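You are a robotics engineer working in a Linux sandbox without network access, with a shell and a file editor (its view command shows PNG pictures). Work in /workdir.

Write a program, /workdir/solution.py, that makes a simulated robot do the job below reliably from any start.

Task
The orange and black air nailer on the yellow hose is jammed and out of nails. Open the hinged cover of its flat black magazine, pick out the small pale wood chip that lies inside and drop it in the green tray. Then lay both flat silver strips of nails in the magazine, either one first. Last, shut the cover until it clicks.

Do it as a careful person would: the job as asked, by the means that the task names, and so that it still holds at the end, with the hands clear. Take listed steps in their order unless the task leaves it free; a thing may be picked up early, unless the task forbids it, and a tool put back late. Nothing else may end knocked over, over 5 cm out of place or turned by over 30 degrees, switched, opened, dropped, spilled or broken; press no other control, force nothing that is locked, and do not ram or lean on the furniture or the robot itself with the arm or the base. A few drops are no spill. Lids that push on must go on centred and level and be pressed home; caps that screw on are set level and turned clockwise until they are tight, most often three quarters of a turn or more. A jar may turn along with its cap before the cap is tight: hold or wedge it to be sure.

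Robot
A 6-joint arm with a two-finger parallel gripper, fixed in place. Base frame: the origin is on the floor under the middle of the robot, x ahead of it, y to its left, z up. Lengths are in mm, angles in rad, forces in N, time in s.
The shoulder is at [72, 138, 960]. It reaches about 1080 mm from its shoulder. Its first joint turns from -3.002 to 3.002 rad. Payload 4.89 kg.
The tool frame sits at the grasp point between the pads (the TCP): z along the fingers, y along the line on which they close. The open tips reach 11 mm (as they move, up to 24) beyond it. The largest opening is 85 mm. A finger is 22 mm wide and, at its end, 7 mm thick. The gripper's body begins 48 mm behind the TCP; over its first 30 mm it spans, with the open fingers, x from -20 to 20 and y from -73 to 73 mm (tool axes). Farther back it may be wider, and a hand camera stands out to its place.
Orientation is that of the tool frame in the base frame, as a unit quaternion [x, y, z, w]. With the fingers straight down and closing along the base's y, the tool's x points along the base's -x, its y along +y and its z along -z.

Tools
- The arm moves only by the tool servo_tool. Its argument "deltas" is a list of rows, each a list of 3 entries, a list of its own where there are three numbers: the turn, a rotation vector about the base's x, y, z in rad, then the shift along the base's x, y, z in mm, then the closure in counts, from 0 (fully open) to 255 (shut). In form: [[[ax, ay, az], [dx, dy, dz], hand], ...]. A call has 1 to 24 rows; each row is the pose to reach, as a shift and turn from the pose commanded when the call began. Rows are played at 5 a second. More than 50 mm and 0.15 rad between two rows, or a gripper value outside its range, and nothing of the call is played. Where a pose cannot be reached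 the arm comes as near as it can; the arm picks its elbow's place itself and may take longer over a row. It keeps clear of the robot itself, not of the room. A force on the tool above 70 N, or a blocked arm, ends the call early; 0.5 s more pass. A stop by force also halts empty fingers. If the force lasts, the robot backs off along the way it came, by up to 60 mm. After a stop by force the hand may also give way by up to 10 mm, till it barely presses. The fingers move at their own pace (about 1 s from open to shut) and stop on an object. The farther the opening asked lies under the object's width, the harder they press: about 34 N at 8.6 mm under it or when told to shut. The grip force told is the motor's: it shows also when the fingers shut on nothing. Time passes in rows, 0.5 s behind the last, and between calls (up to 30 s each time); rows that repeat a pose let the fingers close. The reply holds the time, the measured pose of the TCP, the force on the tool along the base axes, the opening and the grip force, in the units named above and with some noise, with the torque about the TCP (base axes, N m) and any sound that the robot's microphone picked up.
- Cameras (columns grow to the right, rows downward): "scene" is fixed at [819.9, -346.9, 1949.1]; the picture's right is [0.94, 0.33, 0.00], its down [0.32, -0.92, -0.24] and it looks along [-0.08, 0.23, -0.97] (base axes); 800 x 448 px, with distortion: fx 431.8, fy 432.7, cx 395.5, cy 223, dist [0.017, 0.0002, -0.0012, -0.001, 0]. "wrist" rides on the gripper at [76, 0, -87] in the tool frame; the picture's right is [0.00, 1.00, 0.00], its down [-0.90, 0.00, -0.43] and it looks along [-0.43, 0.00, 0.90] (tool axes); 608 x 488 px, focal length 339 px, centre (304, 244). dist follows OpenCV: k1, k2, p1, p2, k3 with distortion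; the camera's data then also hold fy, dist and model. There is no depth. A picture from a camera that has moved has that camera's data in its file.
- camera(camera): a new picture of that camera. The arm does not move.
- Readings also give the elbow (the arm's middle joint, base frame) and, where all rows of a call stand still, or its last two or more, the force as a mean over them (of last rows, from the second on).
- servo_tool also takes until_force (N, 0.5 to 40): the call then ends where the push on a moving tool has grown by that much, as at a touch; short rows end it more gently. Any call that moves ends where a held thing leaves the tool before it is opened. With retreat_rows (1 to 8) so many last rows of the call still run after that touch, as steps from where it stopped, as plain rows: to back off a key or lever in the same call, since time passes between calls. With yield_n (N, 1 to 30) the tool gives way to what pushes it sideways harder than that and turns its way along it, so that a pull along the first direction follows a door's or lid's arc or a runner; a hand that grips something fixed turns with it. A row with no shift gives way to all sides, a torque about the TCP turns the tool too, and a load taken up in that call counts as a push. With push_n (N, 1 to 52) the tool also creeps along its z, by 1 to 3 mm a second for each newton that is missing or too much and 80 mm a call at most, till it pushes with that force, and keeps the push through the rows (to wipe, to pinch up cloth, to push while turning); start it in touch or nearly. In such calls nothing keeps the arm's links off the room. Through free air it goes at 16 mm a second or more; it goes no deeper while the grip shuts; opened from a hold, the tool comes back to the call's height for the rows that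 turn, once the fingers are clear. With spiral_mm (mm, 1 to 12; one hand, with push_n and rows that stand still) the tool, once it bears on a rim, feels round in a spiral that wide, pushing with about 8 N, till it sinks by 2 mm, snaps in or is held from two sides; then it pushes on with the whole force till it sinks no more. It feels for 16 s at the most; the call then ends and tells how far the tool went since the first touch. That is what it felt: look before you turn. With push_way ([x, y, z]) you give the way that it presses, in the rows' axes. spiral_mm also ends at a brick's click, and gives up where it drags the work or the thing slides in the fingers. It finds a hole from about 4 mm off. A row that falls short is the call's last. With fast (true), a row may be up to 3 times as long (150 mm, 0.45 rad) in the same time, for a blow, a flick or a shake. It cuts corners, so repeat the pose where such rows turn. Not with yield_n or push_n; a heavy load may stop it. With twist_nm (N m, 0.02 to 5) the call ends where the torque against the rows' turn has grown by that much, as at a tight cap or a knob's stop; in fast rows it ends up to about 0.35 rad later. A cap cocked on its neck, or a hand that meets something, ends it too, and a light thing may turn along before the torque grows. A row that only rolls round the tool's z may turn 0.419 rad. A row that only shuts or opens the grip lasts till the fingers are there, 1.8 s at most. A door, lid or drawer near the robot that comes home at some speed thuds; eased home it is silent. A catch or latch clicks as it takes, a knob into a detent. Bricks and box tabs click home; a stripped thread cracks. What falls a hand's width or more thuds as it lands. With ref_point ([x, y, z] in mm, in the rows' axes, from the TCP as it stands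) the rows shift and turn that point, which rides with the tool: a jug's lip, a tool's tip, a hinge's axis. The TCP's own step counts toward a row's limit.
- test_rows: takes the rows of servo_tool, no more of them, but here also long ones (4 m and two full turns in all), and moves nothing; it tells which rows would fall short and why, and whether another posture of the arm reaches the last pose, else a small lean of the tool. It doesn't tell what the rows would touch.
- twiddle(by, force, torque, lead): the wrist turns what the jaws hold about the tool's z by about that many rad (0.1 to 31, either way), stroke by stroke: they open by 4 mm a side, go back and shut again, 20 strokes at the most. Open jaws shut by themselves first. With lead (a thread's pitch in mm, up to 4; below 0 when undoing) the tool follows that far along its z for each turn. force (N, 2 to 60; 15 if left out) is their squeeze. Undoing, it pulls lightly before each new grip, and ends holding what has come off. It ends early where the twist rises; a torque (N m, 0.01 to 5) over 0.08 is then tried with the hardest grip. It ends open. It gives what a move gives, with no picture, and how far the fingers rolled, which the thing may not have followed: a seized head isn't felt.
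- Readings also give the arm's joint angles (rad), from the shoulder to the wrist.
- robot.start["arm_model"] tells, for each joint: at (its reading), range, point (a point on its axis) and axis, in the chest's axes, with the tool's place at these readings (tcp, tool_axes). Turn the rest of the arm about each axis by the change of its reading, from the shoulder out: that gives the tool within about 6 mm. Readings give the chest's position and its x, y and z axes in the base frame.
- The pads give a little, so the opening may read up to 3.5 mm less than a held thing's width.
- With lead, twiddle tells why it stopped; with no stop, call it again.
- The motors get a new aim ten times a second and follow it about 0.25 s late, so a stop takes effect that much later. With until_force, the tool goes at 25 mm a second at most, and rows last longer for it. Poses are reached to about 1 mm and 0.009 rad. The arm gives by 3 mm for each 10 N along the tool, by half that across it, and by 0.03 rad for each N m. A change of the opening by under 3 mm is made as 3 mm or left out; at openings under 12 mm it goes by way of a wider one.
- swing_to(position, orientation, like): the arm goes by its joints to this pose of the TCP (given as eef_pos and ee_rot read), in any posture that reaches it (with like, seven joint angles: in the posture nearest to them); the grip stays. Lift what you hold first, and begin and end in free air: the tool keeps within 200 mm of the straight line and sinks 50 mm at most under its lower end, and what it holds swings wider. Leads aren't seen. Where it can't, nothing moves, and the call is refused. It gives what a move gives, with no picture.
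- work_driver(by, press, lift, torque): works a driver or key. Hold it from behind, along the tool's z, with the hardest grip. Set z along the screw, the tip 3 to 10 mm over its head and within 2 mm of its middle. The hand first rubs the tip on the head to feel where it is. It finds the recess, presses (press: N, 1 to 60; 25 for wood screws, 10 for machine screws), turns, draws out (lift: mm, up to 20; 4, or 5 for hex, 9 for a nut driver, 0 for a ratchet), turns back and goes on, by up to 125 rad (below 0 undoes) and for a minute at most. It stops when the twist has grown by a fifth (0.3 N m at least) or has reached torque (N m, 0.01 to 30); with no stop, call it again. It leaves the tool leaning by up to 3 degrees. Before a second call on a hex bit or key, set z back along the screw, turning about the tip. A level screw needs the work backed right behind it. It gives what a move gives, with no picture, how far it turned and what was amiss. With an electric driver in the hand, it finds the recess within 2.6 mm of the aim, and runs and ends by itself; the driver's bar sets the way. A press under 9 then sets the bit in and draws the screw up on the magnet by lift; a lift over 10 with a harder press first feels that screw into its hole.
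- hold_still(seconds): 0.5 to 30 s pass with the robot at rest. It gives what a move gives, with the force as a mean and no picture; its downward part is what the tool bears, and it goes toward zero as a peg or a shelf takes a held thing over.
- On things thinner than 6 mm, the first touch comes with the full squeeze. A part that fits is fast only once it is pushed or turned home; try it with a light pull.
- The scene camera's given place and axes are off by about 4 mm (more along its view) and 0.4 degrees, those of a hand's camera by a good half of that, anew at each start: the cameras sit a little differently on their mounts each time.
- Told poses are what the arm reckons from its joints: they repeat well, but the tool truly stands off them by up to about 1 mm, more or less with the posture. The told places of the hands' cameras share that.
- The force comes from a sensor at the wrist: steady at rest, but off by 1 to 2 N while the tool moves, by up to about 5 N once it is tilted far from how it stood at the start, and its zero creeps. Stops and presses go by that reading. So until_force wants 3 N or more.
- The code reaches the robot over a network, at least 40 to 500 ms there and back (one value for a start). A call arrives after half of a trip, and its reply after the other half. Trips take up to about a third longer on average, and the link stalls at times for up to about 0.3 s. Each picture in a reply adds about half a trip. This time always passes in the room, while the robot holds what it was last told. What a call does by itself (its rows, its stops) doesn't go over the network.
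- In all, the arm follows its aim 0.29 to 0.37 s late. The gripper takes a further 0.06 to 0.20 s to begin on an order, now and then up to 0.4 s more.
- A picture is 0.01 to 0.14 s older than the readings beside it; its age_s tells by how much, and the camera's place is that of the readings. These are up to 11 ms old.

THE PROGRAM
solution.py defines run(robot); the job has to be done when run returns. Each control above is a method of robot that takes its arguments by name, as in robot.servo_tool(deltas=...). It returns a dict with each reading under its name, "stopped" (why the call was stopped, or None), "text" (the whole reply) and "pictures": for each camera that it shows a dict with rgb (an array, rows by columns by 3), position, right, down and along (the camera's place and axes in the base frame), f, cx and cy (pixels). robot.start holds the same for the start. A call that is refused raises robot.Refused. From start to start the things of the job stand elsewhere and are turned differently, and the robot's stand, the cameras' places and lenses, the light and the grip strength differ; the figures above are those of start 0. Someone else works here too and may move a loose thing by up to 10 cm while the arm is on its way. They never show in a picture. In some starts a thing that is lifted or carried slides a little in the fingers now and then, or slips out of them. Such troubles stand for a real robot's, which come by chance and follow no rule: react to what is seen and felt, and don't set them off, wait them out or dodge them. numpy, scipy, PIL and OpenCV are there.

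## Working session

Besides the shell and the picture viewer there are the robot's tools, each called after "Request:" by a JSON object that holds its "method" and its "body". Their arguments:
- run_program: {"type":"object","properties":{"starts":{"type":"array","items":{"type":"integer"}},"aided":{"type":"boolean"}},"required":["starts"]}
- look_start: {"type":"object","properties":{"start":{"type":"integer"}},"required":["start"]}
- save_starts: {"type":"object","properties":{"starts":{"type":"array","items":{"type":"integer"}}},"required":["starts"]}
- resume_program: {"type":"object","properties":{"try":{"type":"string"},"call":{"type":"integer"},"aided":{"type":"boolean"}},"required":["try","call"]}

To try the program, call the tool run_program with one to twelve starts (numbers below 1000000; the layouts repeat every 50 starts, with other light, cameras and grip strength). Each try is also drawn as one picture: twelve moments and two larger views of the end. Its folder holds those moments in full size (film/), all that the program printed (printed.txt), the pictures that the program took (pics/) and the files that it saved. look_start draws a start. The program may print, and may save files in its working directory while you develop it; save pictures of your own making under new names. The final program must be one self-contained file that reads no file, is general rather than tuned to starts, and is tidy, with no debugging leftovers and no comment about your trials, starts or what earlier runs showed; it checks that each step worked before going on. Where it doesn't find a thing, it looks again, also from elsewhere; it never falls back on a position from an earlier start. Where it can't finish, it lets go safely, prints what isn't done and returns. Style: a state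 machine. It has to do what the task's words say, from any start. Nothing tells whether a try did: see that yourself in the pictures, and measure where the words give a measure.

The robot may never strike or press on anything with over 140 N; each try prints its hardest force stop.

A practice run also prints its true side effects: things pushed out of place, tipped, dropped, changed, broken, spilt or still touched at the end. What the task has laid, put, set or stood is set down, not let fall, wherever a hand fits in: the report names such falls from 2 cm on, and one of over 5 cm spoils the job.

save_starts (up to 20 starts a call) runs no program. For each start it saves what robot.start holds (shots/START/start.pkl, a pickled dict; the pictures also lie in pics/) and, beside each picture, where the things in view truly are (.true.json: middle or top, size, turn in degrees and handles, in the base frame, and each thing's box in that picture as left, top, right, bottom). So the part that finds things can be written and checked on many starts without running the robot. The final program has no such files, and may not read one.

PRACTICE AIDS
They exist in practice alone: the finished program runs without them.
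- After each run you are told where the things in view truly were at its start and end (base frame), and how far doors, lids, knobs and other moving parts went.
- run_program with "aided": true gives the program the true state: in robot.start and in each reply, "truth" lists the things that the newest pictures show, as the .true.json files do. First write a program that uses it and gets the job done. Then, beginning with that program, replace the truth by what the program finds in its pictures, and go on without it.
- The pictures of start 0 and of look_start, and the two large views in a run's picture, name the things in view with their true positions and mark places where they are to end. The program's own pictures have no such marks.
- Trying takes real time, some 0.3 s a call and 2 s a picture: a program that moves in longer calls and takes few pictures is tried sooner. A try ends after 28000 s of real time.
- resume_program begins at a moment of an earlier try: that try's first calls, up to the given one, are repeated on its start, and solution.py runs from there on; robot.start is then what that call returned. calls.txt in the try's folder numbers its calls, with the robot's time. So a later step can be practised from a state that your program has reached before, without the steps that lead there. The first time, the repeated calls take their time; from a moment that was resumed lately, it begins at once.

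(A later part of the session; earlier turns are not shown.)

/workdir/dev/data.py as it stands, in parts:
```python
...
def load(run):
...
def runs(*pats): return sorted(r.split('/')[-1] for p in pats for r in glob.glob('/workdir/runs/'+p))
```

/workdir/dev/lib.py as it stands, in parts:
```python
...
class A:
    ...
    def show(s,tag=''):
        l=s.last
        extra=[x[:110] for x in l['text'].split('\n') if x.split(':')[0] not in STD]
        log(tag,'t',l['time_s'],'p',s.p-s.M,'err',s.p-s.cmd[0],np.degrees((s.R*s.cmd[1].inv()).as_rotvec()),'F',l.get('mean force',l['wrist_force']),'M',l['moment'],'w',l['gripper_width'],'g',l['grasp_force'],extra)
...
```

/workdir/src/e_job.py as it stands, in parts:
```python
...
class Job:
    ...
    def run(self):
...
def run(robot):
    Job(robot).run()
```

```bash
cd /workdir; cat src/d_arm.py src/e_job.py; cat dev/hook.py; cat lg.sh
```

```text
# ---------------------------------------------------------------- the arm

def hand(yaw, roll=0.0, pitch=0.0):
    """Fingers down and turned by yaw, then tipped about y and x. At yaw 0 they close along y."""
    return turn('x', roll) * turn('y', pitch) * turn('z', yaw) * Rotation.from_quat([0, 1, 0, 0])


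def pointing(rotation):
    return rotation.apply([0.0, 0.0, 1.0])


def hand_yaw(rotation):
    """The hand's yaw, in the range that the wrist can turn through."""
    x, y, _ = rotation.apply([-1.0, 0.0, 0.0])
    return wrap(np.degrees(np.arctan2(y, x)) + 25.0) - 25.0


def up(height):
    return np.array([0.0, 0.0, height])


class Arm:
    """Moves the fingertips. A pose is the point between the tips and the hand's rotation."""

    def __init__(self, robot):
        self.robot, self.reading = robot, robot.start
        self.asked = self.gap = self.opening
        self.aim = self.tcp, self.rotation
        self.clicked = False
        self.base = np.add(robot.start['chest position'], robot.start['arm_model']['point'][0])

    @property
    def tcp(self):
        return np.array(self.reading['eef_pos'], float)

    @property
    def rotation(self):
        return Rotation.from_quat(self.reading['ee_rot'])

    @property
    def opening(self):
        return self.reading['gripper_width']

    @property
    def tip(self):
        return self.tcp + tip_reach(self.gap) * pointing(self.rotation)

    def holds(self, least, most):
        return least < self.opening < most and self.reading['grasp_force'] > 5.0

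    def outward(self, tip):
        """The direction from the arm's base to the point, as a yaw."""
        x, y, _ = tip - self.base
        return np.degrees(np.arctan2(y, x))

    def reaches(self, tip, rotation):
        """Whether the elbow stays a little bent at this pose."""
        along = pointing(rotation)
        wrist = tip - (WRIST_TO_TCP + tip_reach(self.gap)) * along - self.base
        azimuth = np.arctan2(wrist[1], wrist[0]) - np.arcsin(min(ARM_OFFSET / np.hypot(*wrist[:2]), 1.0))
        across = heading(np.degrees(azimuth) + 90)
        link = np.cross(along, across)
        return np.linalg.norm(wrist - WRIST_LINK * link / np.linalg.norm(link) - ARM_OFFSET * across) < LONGEST_STRETCH

    def leaned(self, tip, rotation):
        """The rotation, leaned away from the base by as little as brings the tip within reach."""
        for lean in range(0, 51, 3):
            result = Rotation.from_rotvec(np.radians(lean) * heading(self.outward(tip) - 90)) * rotation
            if self.reaches(tip, result):
                break
        return result

    def play(self, rows, **stops):
        closure = int(np.clip(round(255 * (1 - self.asked / 85.0)), 0, 255))
        self.reading = self.robot.servo_tool(deltas=[[*row, closure] for row in rows], **stops)
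        self.clicked |= any(line.startswith('heard') and 'click' in line for line in self.reading['text'].splitlines())

    def follow(self, poses, opening=None, step=40.0, swing=7.0, in_touch=False, **stops):
        """Go through the poses in rows of `step` mm and `swing` degrees. False if stopped early.

        In touch the arm gives, so the way is then reckoned from the last aim, not from the reading.
        """
        if opening is not None:
            self.asked = self.gap = opening
        origin = self.aim if in_touch else (self.tcp, self.rotation)
        way, (place, rotation) = [], origin
        for tip, goal in poses:
            shift = tip - tip_reach(self.gap) * pointing(goal) - place
            spin = (goal * rotation.inv()).as_rotvec()
            count = max(1, int(np.ceil(max(np.linalg.norm(shift) / step, np.degrees(np.linalg.norm(spin)) / swing))))
            way += [(place + shift * k / count, Rotation.from_rotvec(spin * k / count) * rotation)
                    for k in range(1, count + 1)]
            place, rotation = way[-1]
        for first in range(0, len(way), 24):
            part = way[first:first + 24]
            self.play([[(goal * origin[1].inv()).as_rotvec().tolist(), (point - origin[0]).tolist()]
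                       for point, goal in part], **stops)
            origin = self.aim = part[-1]
            if self.reading['stopped'] or 'out of reach' in self.reading['text']:
                self.aim = self.tcp, self.rotation
                return False
        return True

    def move(self, tip, rotation=None, **options):
        return self.follow([(tip, self.rotation if rotation is None else rotation)], **options)

    def feel(self, tip, rotation=None, step=2.0, force=3.0):
        """Creep toward the point. True if something was touched on the way."""
        self.move(tip, rotation, step=step, until_force=force)
        return 'force' in (self.reading['stopped'] or '')

    def fingers(self, opening):
        """Open or shut the fingers where they are."""
        self.asked = opening
        self.play([[[0, 0, 0], [0, 0, 0]]] * 3)
        self.gap = self.opening

    def withdraw(self, distance):
        """Back off along the fingers."""
        tip, rotation = self.tip - distance * pointing(self.rotation), self.rotation
        return self.move(tip, rotation, step=10) or self.move(tip, rotation, step=10)

    def travel(self, tip, rotation, height, opening=None):
        """Rise to `height`, cross over and come down to the pose."""
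        above = np.append(tip[:2], max(tip[2], height))
        if self.tip[2] < height - 10:
            raised = np.append(self.tip[:2], height)
            self.move(raised, self.leaned(raised, self.rotation))
        way = [(above, self.leaned(above, rotation)), (tip, rotation)]
        start, end = hand_yaw(self.rotation), hand_yaw(rotation)
        if abs(end - start) > 120:
            halfway = (self.tip + above) / 2
            way.insert(0, (halfway, self.leaned(halfway, hand((start + end) / 2))))
        return self.follow(way, opening)


# ---------------------------------------------------------------- the job

class NailerLost(Exception):
    """The nailer isn't where it was last seen, nor near there."""


class Job:
    """The state machine. Each state does one step, checks it and returns the next state."""

    MOST_VISITS = 9

    def __init__(self, robot):
        self.robot, self.arm = robot, Arm(robot)
        self.mount, self.gains = np.zeros(6), 1.0
        self.nailer = self.tray = self.edge = None
        self.chip_place = None      # where the chip was lost, if it was
        self.strip = self.slide = self.strip_top = None
        self.chip_in_tray, self.strips_laid, self.shut = False, 0, False

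    def run(self):
        state, visits = self.locate_nailer, Counter()
        while state and visits[state] < self.MOST_VISITS:
            visits[state] += 1
            try:
                state = state()
            except NailerLost:
                self.let_go()
                state = self.locate_nailer
            except self.robot.Refused as refusal:
                print('A move was refused:', refusal)
                self.let_go()
                state = self.locate_nailer
        self.let_go()
        self.report()

    def next_task(self):
        if self.strips_laid == 2:
            return self.shut_cover
        if self.nailer.cover < FULLY_OPEN - 5:
            return self.open_cover
        return self.choose_strip if self.chip_in_tray else self.pick_chip

    def let_go(self):
        """Set down whatever is in the hand, and lift the hand clear."""
        arm = self.arm
        if arm.holds(3, 60):
            arm.feel(arm.tip - up(120), step=4)
            arm.fingers(arm.opening + 6)
        if arm.tip[2] < self.safe_height:
            arm.withdraw(30)
            raised = np.append(arm.tip[:2], self.safe_height)
            arm.move(raised, arm.leaned(raised, arm.rotation))

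    def report(self):
        left = [text for text, done in (('the chip is not in the tray', self.chip_in_tray),
                                        (f'{self.strips_laid} of 2 strips are laid', self.strips_laid == 2),
                                        ('the cover is not clicked shut on them', self.shut)) if not done]
        print('Not done: ' + '; '.join(left) if left else 'Done.')

    # ---- looking

    @property
    def safe_height(self):
        """A height of the fingertips that clears the open cover."""
        return (self.nailer.bench if self.nailer else USUAL_BENCH_HEIGHT) + 130.0

    def grasp(self, yaw, roll=0.0, pitch=0.0):
        """A rotation of the hand, given in the nailer's axes."""
        return turn('z', self.nailer.yaw) * hand(yaw, roll, pitch)

    def picture(self):
        picture = self.robot.camera(camera='wrist')['pictures']['wrist']
        return View(picture, self.mount, self.gains, self.arm.opening)

    def overview(self):
        return View(self.robot.camera(camera='scene')['pictures']['scene'])

    def look_from(self, tip, rotation, opening=None):
        self.arm.travel(tip, self.arm.leaned(tip, rotation), self.safe_height, opening)
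        return self.picture()

    def nailer_stayed(self, view, slack):
        """Update the nailer's pose from the view; True if it is within `slack` mm of the old one."""
        nailer = track_nailer(view, self.nailer)
        if nailer is None:
            return False
        ends = box((-90, 90), (0,), (0,))
        shift = np.linalg.norm(nailer.at(ends) - self.nailer.at(ends), axis=1).max()
        self.nailer = nailer
        return shift < slack

    def look_at_nailer(self, place, yaw, opening=None):
        """A view from this place over the nailer, following it if it has been moved."""
        for _ in range(3):
            view = self.look_from(self.nailer.at(place), self.grasp(yaw), opening)
            if self.nailer_stayed(view, 20):
                return view
        raise NailerLost

    def views_about(self, centre, height=200.0):
        """Views of the place, then of its surroundings."""
        for shift, yaw in (((0, 0), 0), ((0, 0), -90), ((-60, 160), 0), ((-60, -160), 0), ((100, 0), 0)):
            yield self.look_from(centre + [*shift, height], hand(yaw))

    # ---- finding the nailer

    def search_views(self):
        yield self.overview()
        for place in ((600, -150), (600, -450), (600, 200), (450, -150), (750, -150)):
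            yield self.look_from(np.array([*place, USUAL_BENCH_HEIGHT + 300]), hand(0), 85)

    def locate_nailer(self):
        """Find the nailer, and calibrate the wrist camera on it from three sides."""
        centre = [700.0, -100.0, USUAL_BENCH_HEIGHT + FLOOR_HEIGHT]
        for view in self.search_views():
            rough = spot_nailer(view, centre, 700)
            view = rough and self.look_from(rough.at([-50, -30, 210]), hand(0), 85)
            nailer = rough and track_nailer(view, rough, height_spread=15)
            if nailer:
                break
        else:
            return None
        self.nailer = nailer
        views = [view] + [self.look_at_nailer(place, yaw)
                          for place, yaw in (((0, -20, 130), -90), ((-20, 0, 110), 0), ((0, 10, 110), 90))]
        nailer, mount, support = fit_nailer(views, self.nailer, 5.0, [2, 2, 2, 0.3, 0.3, 0.3])
        if support < 0.5:
            return self.locate_nailer
        self.nailer, self.mount = nailer, mount
        if nailer.cover < 30:
            self.gains = white_balance(views, nailer)
        return self.next_task()

    # ---- the cover

    def open_cover(self):
        if self.nailer.cover < 40:
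            self.pull_tab()
        if self.nailer.cover >= 40:
            self.push_cover_upright()
        self.look_at_nailer((0, 30, 115), 90, opening=40)
        return self.next_task()

    def pull_tab(self):
        """Take the tab by its ends and swing the cover half open."""
        arm = self.arm

        def pose(angle):
            return self.nailer.on_cover(np.array([10.0, 22.5, 32.0]), angle), self.grasp(90, angle - 55)

        start = max(self.nailer.cover, 0.0) if self.nailer.cover > 4 else 0.0
        tip, rotation = pose(start)
        arm.travel(tip - 45 * pointing(rotation), rotation, self.safe_height, opening=58)
        if not self.nailer_stayed(self.picture(), 8):
            return
        tip, rotation = pose(start)
        blocked = arm.feel(tip - 2.6 * pointing(rotation), rotation, step=5, force=6)
        if not blocked:
            arm.fingers(0)
            if arm.holds(34, 44):
                angles = [start + lift for lift in (1, 2, 3, 4, 5, 7)] + [*np.arange(start + 10, 50, 4), 50, 50]
                arm.follow([pose(angle) for angle in angles], in_touch=True)
            arm.fingers(58)
        arm.withdraw(40)
        self.nailer_stayed(self.picture(), 8)

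    def push_cover_upright(self):
        """Push the half-open cover to its stop from below, with the corner of the shut fingertips."""
        rotation = self.grasp(90, -55)

        def pose(angle, back=(0, 0, 0)):
            corner = self.nailer.on_cover(np.array([10.0, 22.0, 15.0]), angle)
            return corner - rotation.apply([11.0, 0.0, 0.0]) + turn('z', self.nailer.yaw).apply(back), rotation

        start = self.nailer.cover - 10
        self.arm.follow([pose(start, (0, 45, 60)), pose(start, (0, 35, 15))], opening=0)
        self.arm.follow([pose(angle) for angle in (*np.arange(start, FULLY_OPEN, 6), FULLY_OPEN + 1.5)], step=8)
        self.arm.withdraw(50)

    def shut_cover(self):
        """Swing the cover down with the shut fingertips and press it until it clicks."""
        arm = self.arm
        self.look_at_nailer((-20, 10, 115), 0)
        rotation = self.grasp(0, 0, -10)

        def behind(angle, clearance):
            height = 20 + 7 * np.sin(np.radians(angle)) + clearance
            return self.nailer.on_cover(np.array([-35.0, 20.0, height]), angle), rotation

        start = max(self.nailer.cover, 5.0)
        arm.travel(*behind(start, 12), self.safe_height, opening=0)
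        arm.clicked = False
        arm.follow([behind(angle, 0) for angle in (*np.arange(start, 5, -8), 5, 5)], step=10)
        for force in (15, 28, 42):
            if not arm.clicked:
                arm.feel(arm.tip - up(12 + force / 2), step=1.5, force=force)
                arm.move(behind(5, 0)[0], rotation, step=5)
        self.look_at_nailer((-20, -20, 130), -90)
        self.shut = arm.clicked and self.nailer.cover < 4
        return None if self.shut else self.shut_cover

    # ---- the chip

    def seek_chip(self):
        """Look for the chip in the magazine, then round where it was lost."""
        for yaw in (-90, 90):
            view = self.look_at_nailer((0, 10, 115), yaw, opening=30)
            chip = find_chip(view, self.nailer[:3], 90, lambda points: self.nailer.in_channel(points, -2))
            if chip or self.chip_place is not None:
                break
        if chip is None:
            centre = np.append(self.nailer[:2] if self.chip_place is None else self.chip_place[:2], self.nailer.bench)
            for view in self.views_about(centre, 150):
                chip = find_chip(view, centre, 220, lambda points: ~self.nailer.covers(points))
                if chip:
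                    break
        return chip

    def pick_chip(self):
        arm = self.arm
        chip = self.seek_chip()
        if chip is None:
            return None
        if self.tray and tray_holds(self.tray, chip.centre):
            self.chip_in_tray = True
            return self.next_task()
        inside = self.nailer.in_channel(chip.centre)
        skew = wrap(chip.yaw - self.nailer.yaw + 90, 180)
        rotation = self.grasp(-90 + (np.clip(wrap(skew, 90), -15, 15) if inside else skew))
        opening = 32 if inside and abs(skew) > 20 else 22
        rotation = arm.leaned(chip.centre + up(35), rotation)
        arm.travel(chip.centre + up(35), rotation, self.safe_height, opening)
        chip = find_chip(self.picture(), chip.centre, 40, lambda points: np.linalg.norm(points - chip.centre, axis=-1) < 25)
        if chip is None:
            return self.pick_chip
        spot = self.nailer.local(chip.centre)
        spot = self.nailer.at(np.clip(spot, (-70, -13, 0), (60, 13, 0))) if inside else chip.centre
        arm.move(spot + up(7), rotation, step=15)
        if arm.feel(spot - up(6), rotation):
            arm.move(arm.tip + up(0.5))
            arm.fingers(0)
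        arm.move(arm.tip + up(32), step=10)
        if arm.holds(4, 23):
            return self.drop_chip
        self.let_go()
        return self.pick_chip

    def seek_tray(self):
        centre = np.append(self.nailer[:2], self.nailer.bench)
        tray = find_tray(self.overview(), centre, 600)
        if tray is None:
            for view in self.views_about(self.nailer.at([100, 200, -FLOOR_HEIGHT]), 250):
                tray = find_tray(view, centre, 600)
                if tray:
                    break
        return tray

    def drop_chip(self):
        """Carry the chip over the tray, let it go just above the floor and see that it lies there."""
        arm = self.arm
        tray = self.seek_tray()
        for _ in range(4):
            if tray is None or not arm.holds(4, 23):
                break
            self.tray = tray
            spot = tray.centre - 15 * heading(arm.outward(tray.centre)) + up(4)
            hover = spot + up(55)
            rotation = arm.leaned(hover, hand(arm.outward(spot) - 150))
            if self.nailer.in_channel(arm.tip):
                arm.move(self.nailer.at([self.nailer.local(arm.tip)[0], 70, 40]))
            if not arm.holds(4, 23) or not arm.travel(hover, rotation, hover[2]):
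                break
            tray = find_tray(self.picture(), self.tray.centre, 260) or self.seek_tray()
            if tray and np.linalg.norm(tray.centre - self.tray.centre) < 22:
                arm.move(spot + up(25), rotation, step=15)
                arm.feel(spot + up(8), rotation, step=4)
                arm.fingers(28)
                arm.move(hover, rotation, step=20)
                self.chip_in_tray = find_chip(self.picture(), spot, 100, lambda p: tray_holds(tray, p)) is not None
                break
        if self.chip_in_tray:
            return self.next_task()
        self.chip_place = arm.tip
        self.let_go()
        return self.pick_chip

    # ---- the strips

    def find_edge(self):
        """The bench's front edge, once two views from different places agree on it."""
        inside, edges = self.nailer.at([-100, -120, -FLOOR_HEIGHT]), []
        for shift, yaw in (((-20, -40, 190), -90), ((-30, -50, 290), 0), ((-70, 30, 230), -90), ((-90, 0, 250), 0)):
            edge = find_bench_edge(self.look_from(inside + shift, hand(yaw), 85), inside)
            for other in edges if edge else []:
                if abs(inset(other, edge.point)) < 3.5 and abs(other.yaw - edge.yaw) < 1.5:
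                    return Edge((edge.point + other.point) / 2, (edge.yaw + other.yaw) / 2)
            edges += [edge] if edge else []
        return None

    def on_bench(self, points):
        return (inset(self.edge, points) > 0) & ~self.nailer.covers(points)

    def choose_strip(self):
        """Find the strips on the bench, and pick the one that slides to the edge most easily."""
        self.edge = self.edge or self.find_edge()
        if self.edge is None:
            return self.choose_strip
        centre = self.nailer.at([-130, -170, -FLOOR_HEIGHT])
        for shift in ((0, 0), (-20, 230), (0, -200), (130, 230), (130, -100)):
            view = self.look_from(centre + [*shift, 290], hand(0), 85)
            self.nailer_stayed(view, 20)
            strips = find_strips(view, centre + [*shift, 0], 420, self.on_bench)
            if strips:
                plans = [(*plan_slide(view, strip, [s for s in strips if s is not strip], self.nailer, self.edge), strip)
                         for strip in strips]
                _, self.slide, self.strip = min(plans, key=lambda plan: plan[0])
                return self.slide_strip
        return None

    def strip_near(self, centre, slack):
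        """The strip within `slack` mm of this place in a new picture, or None."""
        def near(points):
            return np.linalg.norm((points - centre)[..., :2], axis=-1) < slack + 60
        strips = find_strips(self.picture(), np.append(centre[:2], self.nailer.bench), 160, near)
        strips = [strip for strip in strips if np.linalg.norm((strip.centre - centre)[:2]) < slack]
        return min(strips, key=lambda strip: np.linalg.norm(strip.centre - centre), default=None)

    def slide_strip(self):
        """Press both fingertips on the strip and slide it until one end stands out over the edge."""
        arm, slant = self.arm, self.slide[0][1]
        square = self.edge.yaw + (90 if slant < 0 else -90)
        hover = self.strip.centre + up(65)
        arm.travel(hover, arm.leaned(hover, hand(square + slant)), self.safe_height, opening=60)
        strip = self.strip_near(self.strip.centre, 8)
        if strip is None or abs(wrap(strip.yaw - self.strip.yaw, 180)) > 5:
            return self.choose_strip
        rotation = hand(square + slant + wrap(strip.yaw - self.strip.yaw, 180))
        arm.follow([(strip.centre + up(25), rotation), (strip.centre + up(8), rotation)], step=15)
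        if not arm.feel(strip.centre - up(6), rotation) or arm.tip[2] > strip.centre[2] + 7:
            return self.choose_strip
        self.strip_top = arm.tip[2]
        pressed = [(np.append(centre[:2], self.strip_top - 3), hand(square + angle)) for centre, angle in self.slide]
        arm.follow([(arm.tip - up(3), rotation)] + pressed[1:] + pressed[-1:], step=8, swing=6, in_touch=True)
        arm.withdraw(20)
        return self.pick_strip

    def pick_strip(self):
        """Grip the end that stands out by its two edges, and lift the strip."""
        arm, goal = self.arm, self.slide[-1][0]
        arm.travel(goal + up(65), hand(self.edge.yaw), goal[2] + 65, opening=42)
        strip = self.strip_near(goal, 40)
        if (strip is None or abs(inset(self.edge, strip.centre) - EDGE_INSET) > 5
                or abs(wrap(strip.yaw - self.edge.yaw, 180)) > 6):
            return self.choose_strip
        yaw = self.edge.yaw + wrap(strip.yaw - self.edge.yaw, 180)
        spot = np.append((strip.centre - GRIP_OFFSET * heading(yaw))[:2], self.strip_top)
        arm.move(spot + up(12), hand(yaw), step=20)
        if arm.feel(spot - up(5), hand(yaw), step=3, force=4):
            return self.choose_strip
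        arm.fingers(27)
        arm.move(arm.tip + up(14) + 8 * heading(yaw), step=6)
        return self.lay_strip if arm.holds(29, 35) else self.choose_strip

    def lay_strip(self):
        """Carry the strip round the nailer's nose and set it down in the magazine.

        The hand leans away from the open cover, and the lower fingertip feels for the floor.
        """
        arm = self.arm

        def pose(x, y, z, roll=0.0):
            return self.nailer.at([x, y, z]), self.grasp(0, roll)

        x, y, _ = self.nailer.local(arm.tip)
        lane, height = (-228, 22) if x < -235 else (x + 20, 52)
        way = [pose(lane, y, height), pose(lane, 85, height), pose(-GRIP_OFFSET, 85, height)]
        arm.follow(way + [pose(-GRIP_OFFSET, 45, 31, LAY_ROLL)], step=30)
        for _ in range(3):
            if not arm.holds(29, 35):
                return self.check_strips
            if self.nailer_stayed(self.picture(), 8):
                arm.move(*pose(-GRIP_OFFSET, LAY_SHIFT, 31, LAY_ROLL), step=12)
                if not arm.holds(29, 35):
                    return self.check_strips
                self.picture()
                arm.feel(*pose(-GRIP_OFFSET, LAY_SHIFT, 2, LAY_ROLL), step=2.5)
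                if self.nailer.local(arm.tip)[2] < 15:
                    break
            arm.follow([(arm.tip + up(max(0.0, 31 - self.nailer.local(arm.tip)[2])), arm.rotation),
                        pose(-GRIP_OFFSET, 45, 31, LAY_ROLL)], step=15)
        else:
            raise NailerLost
        arm.move(arm.tip + up(1))
        arm.fingers(36)
        arm.move(arm.tip + up(15) + 3 * heading(self.nailer.yaw + 90), step=5)
        arm.withdraw(50)
        self.strips_laid += 1
        return self.check_strips

    def check_strips(self):
        self.look_at_nailer((0, 0, 110), -90)
        self.look_at_nailer((-20, 10, 110), 0)
        return self.next_task()


def run(robot):
    Job(robot).run()


# ======== development logging
import pickle, functools, traceback
np.set_printoptions(precision=1, suppress=True, linewidth=250)
_D = dict(state='', n=0, truth={}, job=None, calls=0)
def log(*x):
    with open('log.txt', 'a') as f: print(*x, file=f)
def _fmt(r):
    if isinstance(r, Nailer): return 'N' + str(np.array(r))
    if isinstance(r, (Thing, Edge)): return f'{np.array(r[0])}@{r[1]:.1f}'
    if isinstance(r, list): return '[' + ', '.join(map(_fmt, r)) + ']'
    return str(r)
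def _tr(l):
    out = []
    for t in l.get('truth', []):
        n = t['name']
        if n == 'nailer magazine': out.append(f"M{t['top']}@{t['yaw']-90:.0f}")
        if n == 'nailer magazine cover': out.append(f"cov{t['now']}")
        if n in ('wood chip', 'brad strip', 'sorting tray'): out.append(f"{n.split()[1]}{[int(v) for v in t['centre']]}@{t['yaw']:.0f}/{t['tilt']}")
    return ' '.join(sorted(out)).replace('.0,', ',').replace('.0]', ']')
class _Robot:
    def __init__(s, r): s.r = r; s.start = r.start; s.Refused = r.Refused
    def servo_tool(s, **kw):
        l = s.r.servo_tool(**kw); _D['calls'] += 1; j = _D['job']; R = Rotation.from_quat(l['ee_rot'])
        tip = np.array(l['eef_pos']) + tip_reach(l['gripper_width']) * pointing(R)
        ex = [x[:60] for x in l['text'].split('\n') if x.startswith(('heard', 'stopped', 'out of'))]
        tr = _tr(l); new = tr != _D.get('last'); _D['last'] = tr
        log(f"  #{_D['calls']} t{l['time_s']:.0f}", j.nailer.local(tip) if j.nailer else tip, f"yaw{hand_yaw(R):.0f}", 'F', np.array(l['wrist_force']), 'w', l['gripper_width'], 'g', l['grasp_force'], *ex, tr if new else '')
        return l
    def camera(s, camera):
        l = s.r.camera(camera=camera); _D['n'] += 1; _D['calls'] += 1; j = _D['job']
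        p = dict(l['pictures'][camera]); 
        pickle.dump(dict(pic=p, truth=l.get('truth'), opening=j.arm.opening, state=_D['state'], mount=j.mount, gains=j.gains, nailer=j.nailer and tuple(j.nailer), cam=camera, tip=j.arm.tip, quat=j.arm.rotation.as_quat(), laid=j.strips_laid), open(f"v{_D['n']:02d}.pkl", 'wb'))
        _D['last'] = _tr(l); log(f"  PIC {_D['n']} {camera}", _D['last'])
        return l
    def __getattr__(s, k): return getattr(s.r, k)
def _wrap(name):
    f = globals()[name]
    def g(*a, **k):
        r = f(*a, **k); log('     ', name, _fmt(r) if name != 'plan_slide' else (round(r[0]), len(r[1]), r[1][-1][0])); return r
    globals()[name] = g
for _n in ('track_nailer', 'find_tray', 'find_chip', 'find_strips', 'find_bench_edge', 'plan_slide', 'strip_in_channel', 'strip_in_hand'):
    if _n in globals(): _wrap(_n)
def _state(name):
    f = getattr(Job, name)
    @functools.wraps(f)
    def g(self, *a):
        _D['state'] = name; log('STATE', name); r = f(self, *a)
        if name == 'locate_nailer': log('     CAL', _fmt(self.nailer), np.round(self.mount, 2).tolist(), np.round(self.gains, 2).tolist())
        return r
    setattr(Job, name, g)
for _n in ('locate_nailer', 'open_cover', 'pick_chip', 'drop_chip', 'choose_strip', 'slide_strip', 'pick_strip', 'lay_strip', 'check_strips', 'shut_cover', 'recover_strip', 'nudge_strip', 'locate_tray', 'check_chip'):
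    if hasattr(Job, _n): _state(_n)
def run(robot):
    j = _D['job'] = Job(_Robot(robot)); j.run()
#!/bin/bash
# lg.sh run from-pattern nlines [keep-pattern]
sed -E 's/: the force on the tool changed.{0,22}/ FORCE/; s/stopped in row/stop/' runs/$1/log.txt | awk -v p="$2" '$0~p{f=1} f' | head -${3:-30} | python3 -c "
import sys,re
keep='${4:-M cov}'.split()
for l in sys.stdin:
    l=l.rstrip()
    for k in ('M','cov','chip','strip','tray'):
        if k not in keep: l=re.sub(r' '+k+(r'-?[\d.]+' if k=='cov' else r'\[[^\]]*\]@\S*'),'',l)
    print(re.sub(r' +',' ',l)[:190])"
```

```bash
cd /workdir; ls runs/015_start52 | head -60 | tr '\n' ' '; cat dev/data.py dev/core.py dev/mont.py; cat dev/evalcal.py
```

```text
calls.txt film film.png log.txt pics printed.txt solution.py v01.pkl v02.pkl v03.pkl v04.pkl v05.pkl v06.pkl v07.pkl v08.pkl v09.pkl v10.pkl v11.pkl v12.pkl v13.pkl v14.pkl v15.pkl v16.pkl v17.pkl v18.pkl v19.pkl v20.pkl v21.pkl v22.pkl v23.pkl v24.pkl v25.pkl v26.pkl v27.pkl v28.pkl v29.pkl exec(open('/workdir/dev/core.py').read())
def load(run):
    out=[]
    for f in sorted(glob.glob(f'/workdir/runs/{run}/v*.pkl'),key=lambda f:int(f.split('/v')[-1][:-4])):
        d=pickle.load(open(f,'rb')); d['id']=run[4:].replace('start','')+':'+f.split('/v')[-1][:-4]; T={}
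        for t in d['truth'] or []: T.setdefault(t['name'],[]).append(t)
        d['T']=T
        d['N']=np.array([*T['nailer magazine'][0]['top'],T['nailer magazine'][0]['yaw']-90,T['nailer magazine cover'][0]['now']]) if 'nailer magazine' in T and 'nailer magazine cover' in T else None
        out.append(d)
    return out
def view(d,mount=None,gains=None):
    if d['cam']=='scene': return View(d['pic'])
    return View(d['pic'],d['mount'] if mount is None else mount,d['gains'] if gains is None else gains,d['opening'])
def runs(*pats): return sorted(r.split('/')[-1] for p in pats for r in glob.glob('/workdir/runs/'+p))
import glob,pickle,sys,json,time
exec(''.join(open(f).read() for f in sorted(glob.glob('/workdir/src/[a-c]_*.py'))))
np.set_printoptions(precision=1,suppress=True,linewidth=220)
def gam(rgb): return (255*(np.clip(rgb,0,255)/255)**.7).astype(np.uint8)[:,:,::-1].copy()
import sys,cv2,numpy as np
out=sys.argv[1]; cols=int(sys.argv[2]); sc=float(sys.argv[3]); fs=sys.argv[4:]
ims=[cv2.imread(f) for f in fs]
H=max(i.shape[0] for i in ims);W=max(i.shape[1] for i in ims)
g=lambda i:(255*(i/255.)**0.7).astype(np.uint8)
ims=[cv2.copyMakeBorder(g(i),0,H-i.shape[0],0,W-i.shape[1],0) for i in ims]
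while len(ims)%cols: ims.append(np.zeros_like(ims[0]))
m=np.vstack([np.hstack(ims[i:i+cols]) for i in range(0,len(ims),cols)])
cv2.imwrite(out,cv2.resize(m,None,fx=sc,fy=sc,interpolation=cv2.INTER_CUBIC if sc>1 else cv2.INTER_AREA))
exec(open('dev/data.py').read())
true=pickle.load(open('dev/mounts.pkl','rb'))
E={}
for r in runs(*sys.argv[1:]):
    D=load(r); W=[d for d in D if d['cam']=='wrist']; V=[view(d,np.zeros(6),1.0) for d in W[:5]]
    n=Nailer(*W[1]['nailer'])
    for it in range(2):
        for v in V: v.mount=np.zeros(6)
        p,m,s=fit_outlines(V,lambda p:Nailer(*p).solids(),Nailer.ORANGE,n,[10,10,10,4,0.5],[2,2,4,.3,.3,.3],reaches=(20,14,10,8,6,4,3,3)); n=Nailer(*p)
        if it==0: print(r,p-W[1]['N'],m-true.get(r,np.zeros(6))[:6],round(s,2))
        break
    for d in W[5:]:
        if d['N'] is None or d['state'] not in('open_cover','pick_chip','lay_strip','check_strips','shut_cover'): continue
        v=view(d,m); k,_,s=fit_nailer([v],Nailer(d['N'][0]+2,d['N'][1]-2,n.z,0,d['N'][4]))
        t=n.local(d['tip']); key=(d['state'],round(t[1]/15)*15,round(t[2]/20)*20)
        E.setdefault(key,[]).append([*(np.array(k)-d['N']),s*10])
for k,e in E.items(): e=np.array(e); print(k,len(e),'mean',e.mean(0),'sd',e.std(0),'min support',e[:,5].min().round(1))
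```

View /workdir/start0/pics/000_scene.png

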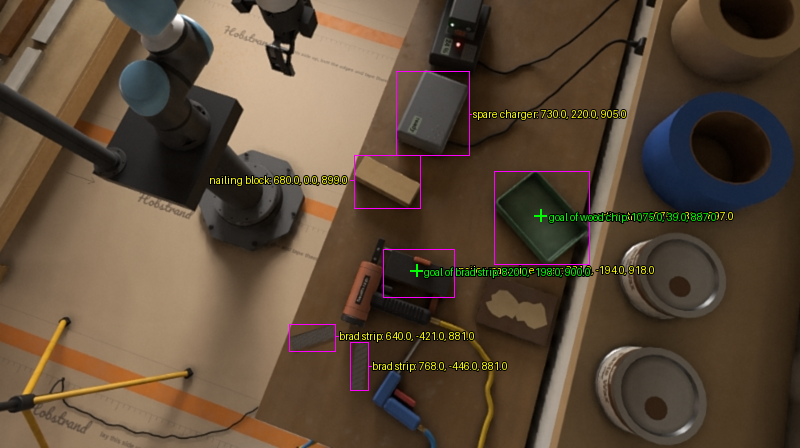

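```bash
cd /workdir; cat > dev/t11.py <<'E'
exec(open('dev/data.py').read())
for r in runs('014*','015*'):
    D=load(r)
    print(r,' '.join(f"{d['id'].split(':')[1]}:{d['state'][:7]}{d['laid']}" for d in D))
E
python dev/t11.py
```

```text
014_start53 01:locate_0 02:locate_0 03:locate_0 04:locate_0 05:locate_0 06:open_co0 07:open_co0 08:open_co0 09:pick_ch0 10:pick_ch0 11:drop_ch0 12:drop_ch0 13:drop_ch0 14:choose_0 15:choose_0 16:choose_0 17:slide_s0 18:pick_st0 19:lay_str0 20:lay_str0 21:check_s1 22:check_s1 23:choose_1 24:slide_s1 25:pick_st1 26:choose_1 27:slide_s1 28:pick_st1 29:lay_str1 30:lay_str1 31:check_s2 32:check_s2 33:shut_co2 34:shut_co2
015_start52 01:locate_0 02:locate_0 03:locate_0 04:locate_0 05:locate_0 06:open_co0 07:open_co0 08:open_co0 09:pick_ch0 10:pick_ch0 11:drop_ch0 12:drop_ch0 13:drop_ch0 14:pick_ch0 15:pick_ch0 16:pick_ch0 17:pick_ch0 18:pick_ch0 19:pick_ch0 20:pick_ch0 21:pick_ch0 22:pick_ch0 23:pick_ch0 24:pick_ch0 25:pick_ch0 26:pick_ch0 27:pick_ch0 28:pick_ch0 29:pick_ch0
015_start56 01:locate_0 02:locate_0 03:locate_0 04:locate_0 05:locate_0 06:open_co0 07:open_co0 08:open_co0 09:open_co0 10:open_co0 11:open_co0 12:pick_ch0 13:pick_ch0 14:drop_ch0 15:drop_ch0 16:drop_ch0 17:choose_0 18:choose_0 19:choose_0 20:slide_s0 21:pick_st0 22:lay_str0 23:lay_str0 24:check_s1 25:check_s1 26:choose_1 27:slide_s1 28:pick_st1 29:lay_str1 30:lay_str1 31:check_s2 32:check_s2 33:shut_co2 34:shut_co2
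015_start57 01:locate_0 02:locate_0 03:locate_0 04:locate_0 05:locate_0 06:open_co0 07:open_co0 08:open_co0 09:open_co0 10:open_co0 11:open_co0 12:open_co0 13:open_co0 14:open_co0 15:open_co0 16:open_co0 17:open_co0 18:open_co0 19:open_co0 20:open_co0 21:open_co0 22:open_co0 23:open_co0
015_start64 01:locate_0 02:locate_0 03:locate_0 04:locate_0 05:locate_0 06:open_co0 07:open_co0 08:open_co0 09:pick_ch0 10:pick_ch0 11:drop_ch0 12:pick_ch0 13:pick_ch0 14:pick_ch0 15:drop_ch0 16:drop_ch0 17:drop_ch0 18:choose_0 19:choose_0 20:choose_0 21:slide_s0 22:pick_st0 23:lay_str0 24:lay_str0 25:check_s1 26:check_s1 27:choose_1 28:slide_s1 29:pick_st1 30:lay_str1 31:lay_str1 32:check_s2 33:check_s2 34:shut_co2 35:shut_co2
015_start67 01:locate_0 02:locate_0 03:locate_0 04:locate_0 05:locate_0 06:open_co0 07:open_co0 08:open_co0 09:pick_ch0 10:pick_ch0 11:drop_ch0 12:drop_ch0 13:drop_ch0 14:choose_0 15:choose_0 16:choose_0 17:slide_s0 18:pick_st0 19:lay_str0 20:lay_str0 21:check_s1 22:check_s1 23:choose_1 24:choose_1 25:choose_1 26:choose_1 27:choose_1
015_start79 01:locate_0 02:locate_0 03:locate_0 04:locate_0 05:locate_0 06:open_co0 07:open_co0 08:open_co0 09:pick_ch0 10:pick_ch0 11:drop_ch0 12:drop_ch0 13:drop_ch0 14:choose_0 15:choose_0 16:choose_0 17:slide_s0 18:pick_st0 19:lay_str0 20:lay_str0 21:check_s1 22:check_s1 23:choose_1 24:slide_s1 25:pick_st1 26:lay_str1 27:lay_str1 28:check_s2 29:check_s2 30:shut_co2 31:shut_co2
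```

```bash
cd /workdir; cat > dev/show.py <<'E'
# show.py out cols scale run:idx ...
exec(open('/workdir/dev/data.py').read())
import subprocess
fs=[]
for k,a in enumerate(sys.argv[4:]):
    r,i=a.split(':'); r=runs(r.replace('_','_start'))[0]
    d=pickle.load(open(f'/workdir/runs/{r}/v{int(i):02d}.pkl','rb'))
    f=f'/tmp/s{k}.png'; im=np.ascontiguousarray(d['pic']['rgb'][:,:,::-1]); cv2.putText(im,a,(5,15),0,0.5,(255,255,255)); cv2.imwrite(f,im); fs.append(f)
subprocess.run(['python','/workdir/dev/mont.py','/workdir/v/'+sys.argv[1],*sys.argv[2:4],*fs])
E
python dev/show.py a.png 3 0.8 014_53:19 014_53:20 014_53:21 014_53:22 014_53:31 014_53:09
```

```text
(no output)
```

View /workdir/v/a.png

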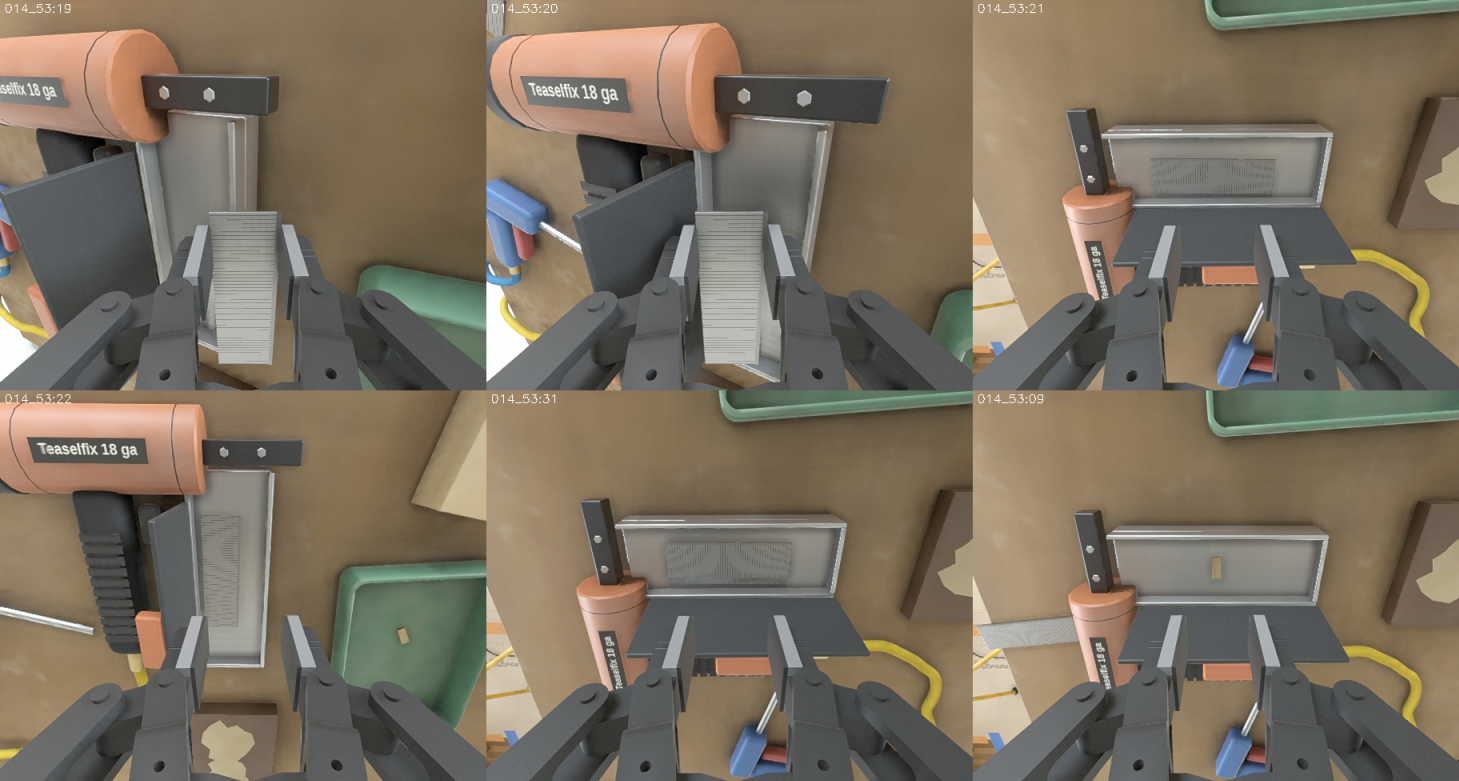

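```bash
cd /workdir; python dev/show.py a.png 3 0.8 015_52:12 015_52:13 015_52:14 015_64:12 015_64:13 015_67:23; ./lg.sh 015_start64 "STATE pick_chip" 42 "chip"
```

```text
STATE pick_chip
 #24 t52 [ -0.2 11. 113.9] yaw-76 F [-0.5 0.1 -0.4] w 30.0 g 0.1
 #25 t54 [ 0.1 9.9 114.3] yaw-90 F [ 0.1 0.4 -0.9] w 30.0 g 0.1
 PIC 9 wrist chip[820, -197, 902]@-90/0
 track_nailer N[ 820.9 -196.8 901.1 0.2 93.6]
 find_chip [ 819.9 -197.8 901.1]@90.0
 #27 t56 [-1.4 -1.4 35.3] yaw-90 F [ 0.1 -0.4 0.3] w 21.9 g 0.0
 PIC 10 wrist chip[820, -197, 902]@-90/0
 find_chip [ 819.9 -197.8 901.1]@90.0
 #29 t57 [-0.3 -0.3 7.1] yaw-90 F [-0.2 -0.5 0.2] w 21.9 g 0.1
 #30 t59 [-0.5 -1. -0. ] yaw-90 F [-0.3 -0.2 0.4] w 21.9 g 0.0 stop 6 FORCE
 #31 t60 [-0.6 -1.3 0.1] yaw-90 F [-0.2 -0.6 0.3] w 21.9 g 0.1
 #32 t62 [-0.6 -1.2 0. ] yaw-90 F [-0.3 -0.1 0.7] w 8.1 g 29.6
 #33 t64 [-1.1 -1.1 31.8] yaw-90 F [-0.5 0. -0.3] w 8.1 g 30.1 chip[820, -197, 934]@-90/0
STATE drop_chip
 PIC 11 scene chip[820, -197, 934]@-90/0
 find_tray [984.9 27.2 881.1]@10.0
 #35 t65 [-1.1 70.1 40.2] yaw-90 F [-0.2 -0.5 -0.2] w 8.1 g 29.9 chip[820, -126, 942]@-90/0
 #36 t67 [100.1 173.6 39.1] yaw-129 F [-0.6 -0.1 -0.1] w 0.0 g 24.1 stop 7: the held thing left the tool; the commande
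 #37 t69 [ 96.9 173.3 68.4] yaw-129 F [-0.2 0.5 0. ] w 0.0 g 24.0
 #38 t70 [ 96.5 173. 110.1] yaw-129 F [-0.6 0.7 -0.3] w 0.0 g 24.4
STATE pick_chip
 #39 t72 [ -0.2 9.4 115.4] yaw-90 F [-0.2 0.3 0.2] w 30.0 g 0.1
 PIC 12 wrist
 track_nailer N[ 820.9 -196.7 901.1 0.2 93.8]
 find_chip None
 #41 t76 [101.2 174.4 129.9] yaw0 F [-0.4 0. -0.1] w 30.0 g 0.0
 PIC 13 wrist
 find_chip [866.6 -74. 881.1]@96.0
 #43 t81 [ 45.5 121.9 15.1] yaw-84 F [ 0.1 0.2 -0.2] w 21.9 g 0.0
 PIC 14 wrist
 find_chip [865.6 -74. 881.1]@96.0
 #45 t83 [ 45.2 123.1 -13. ] yaw-84 F [-0.2 -0.2 0.1] w 21.9 g 0.0
 #46 t85 [ 45.4 122.7 -20.6] yaw-84 F [-0.2 0.1 0.9] w 21.9 g 0.1 stop 7 FORCE
 #47 t86 [ 45.4 122.7 -20.6] yaw-84 F [-0.3 -0.1 0.7] w 21.9 g 0.1
 #48 t88 [ 45.4 122.7 -20.7] yaw-84 F [0. 0.3 0.9] w 8.1 g 29.8 chip[866, -74, 882]@96/180
 #49 t90 [ 45.2 122.5 11.6] yaw-84 F [-0.5 0. -0.9] w 8.1 g 29.9 chip[866, -74, 914]@96/180
STATE drop_chip
 PIC 15 scene chip[866, -74, 914]@96/180
 find_tray [984.9 27.3 881.1]@10.0
 #51 t91 [ 45.3 122.6 38.8] yaw-84 F [-0.6 0.2 -0.5] w 8.1 g 29.6 chip[866, -74, 941]@96/180
 #52 t94 [148.8 223.2 39.1] yaw-148 F [-1. 0.1 0.1] w 8.1 g 29.8 chip[969, 28, 941]@32/171
```

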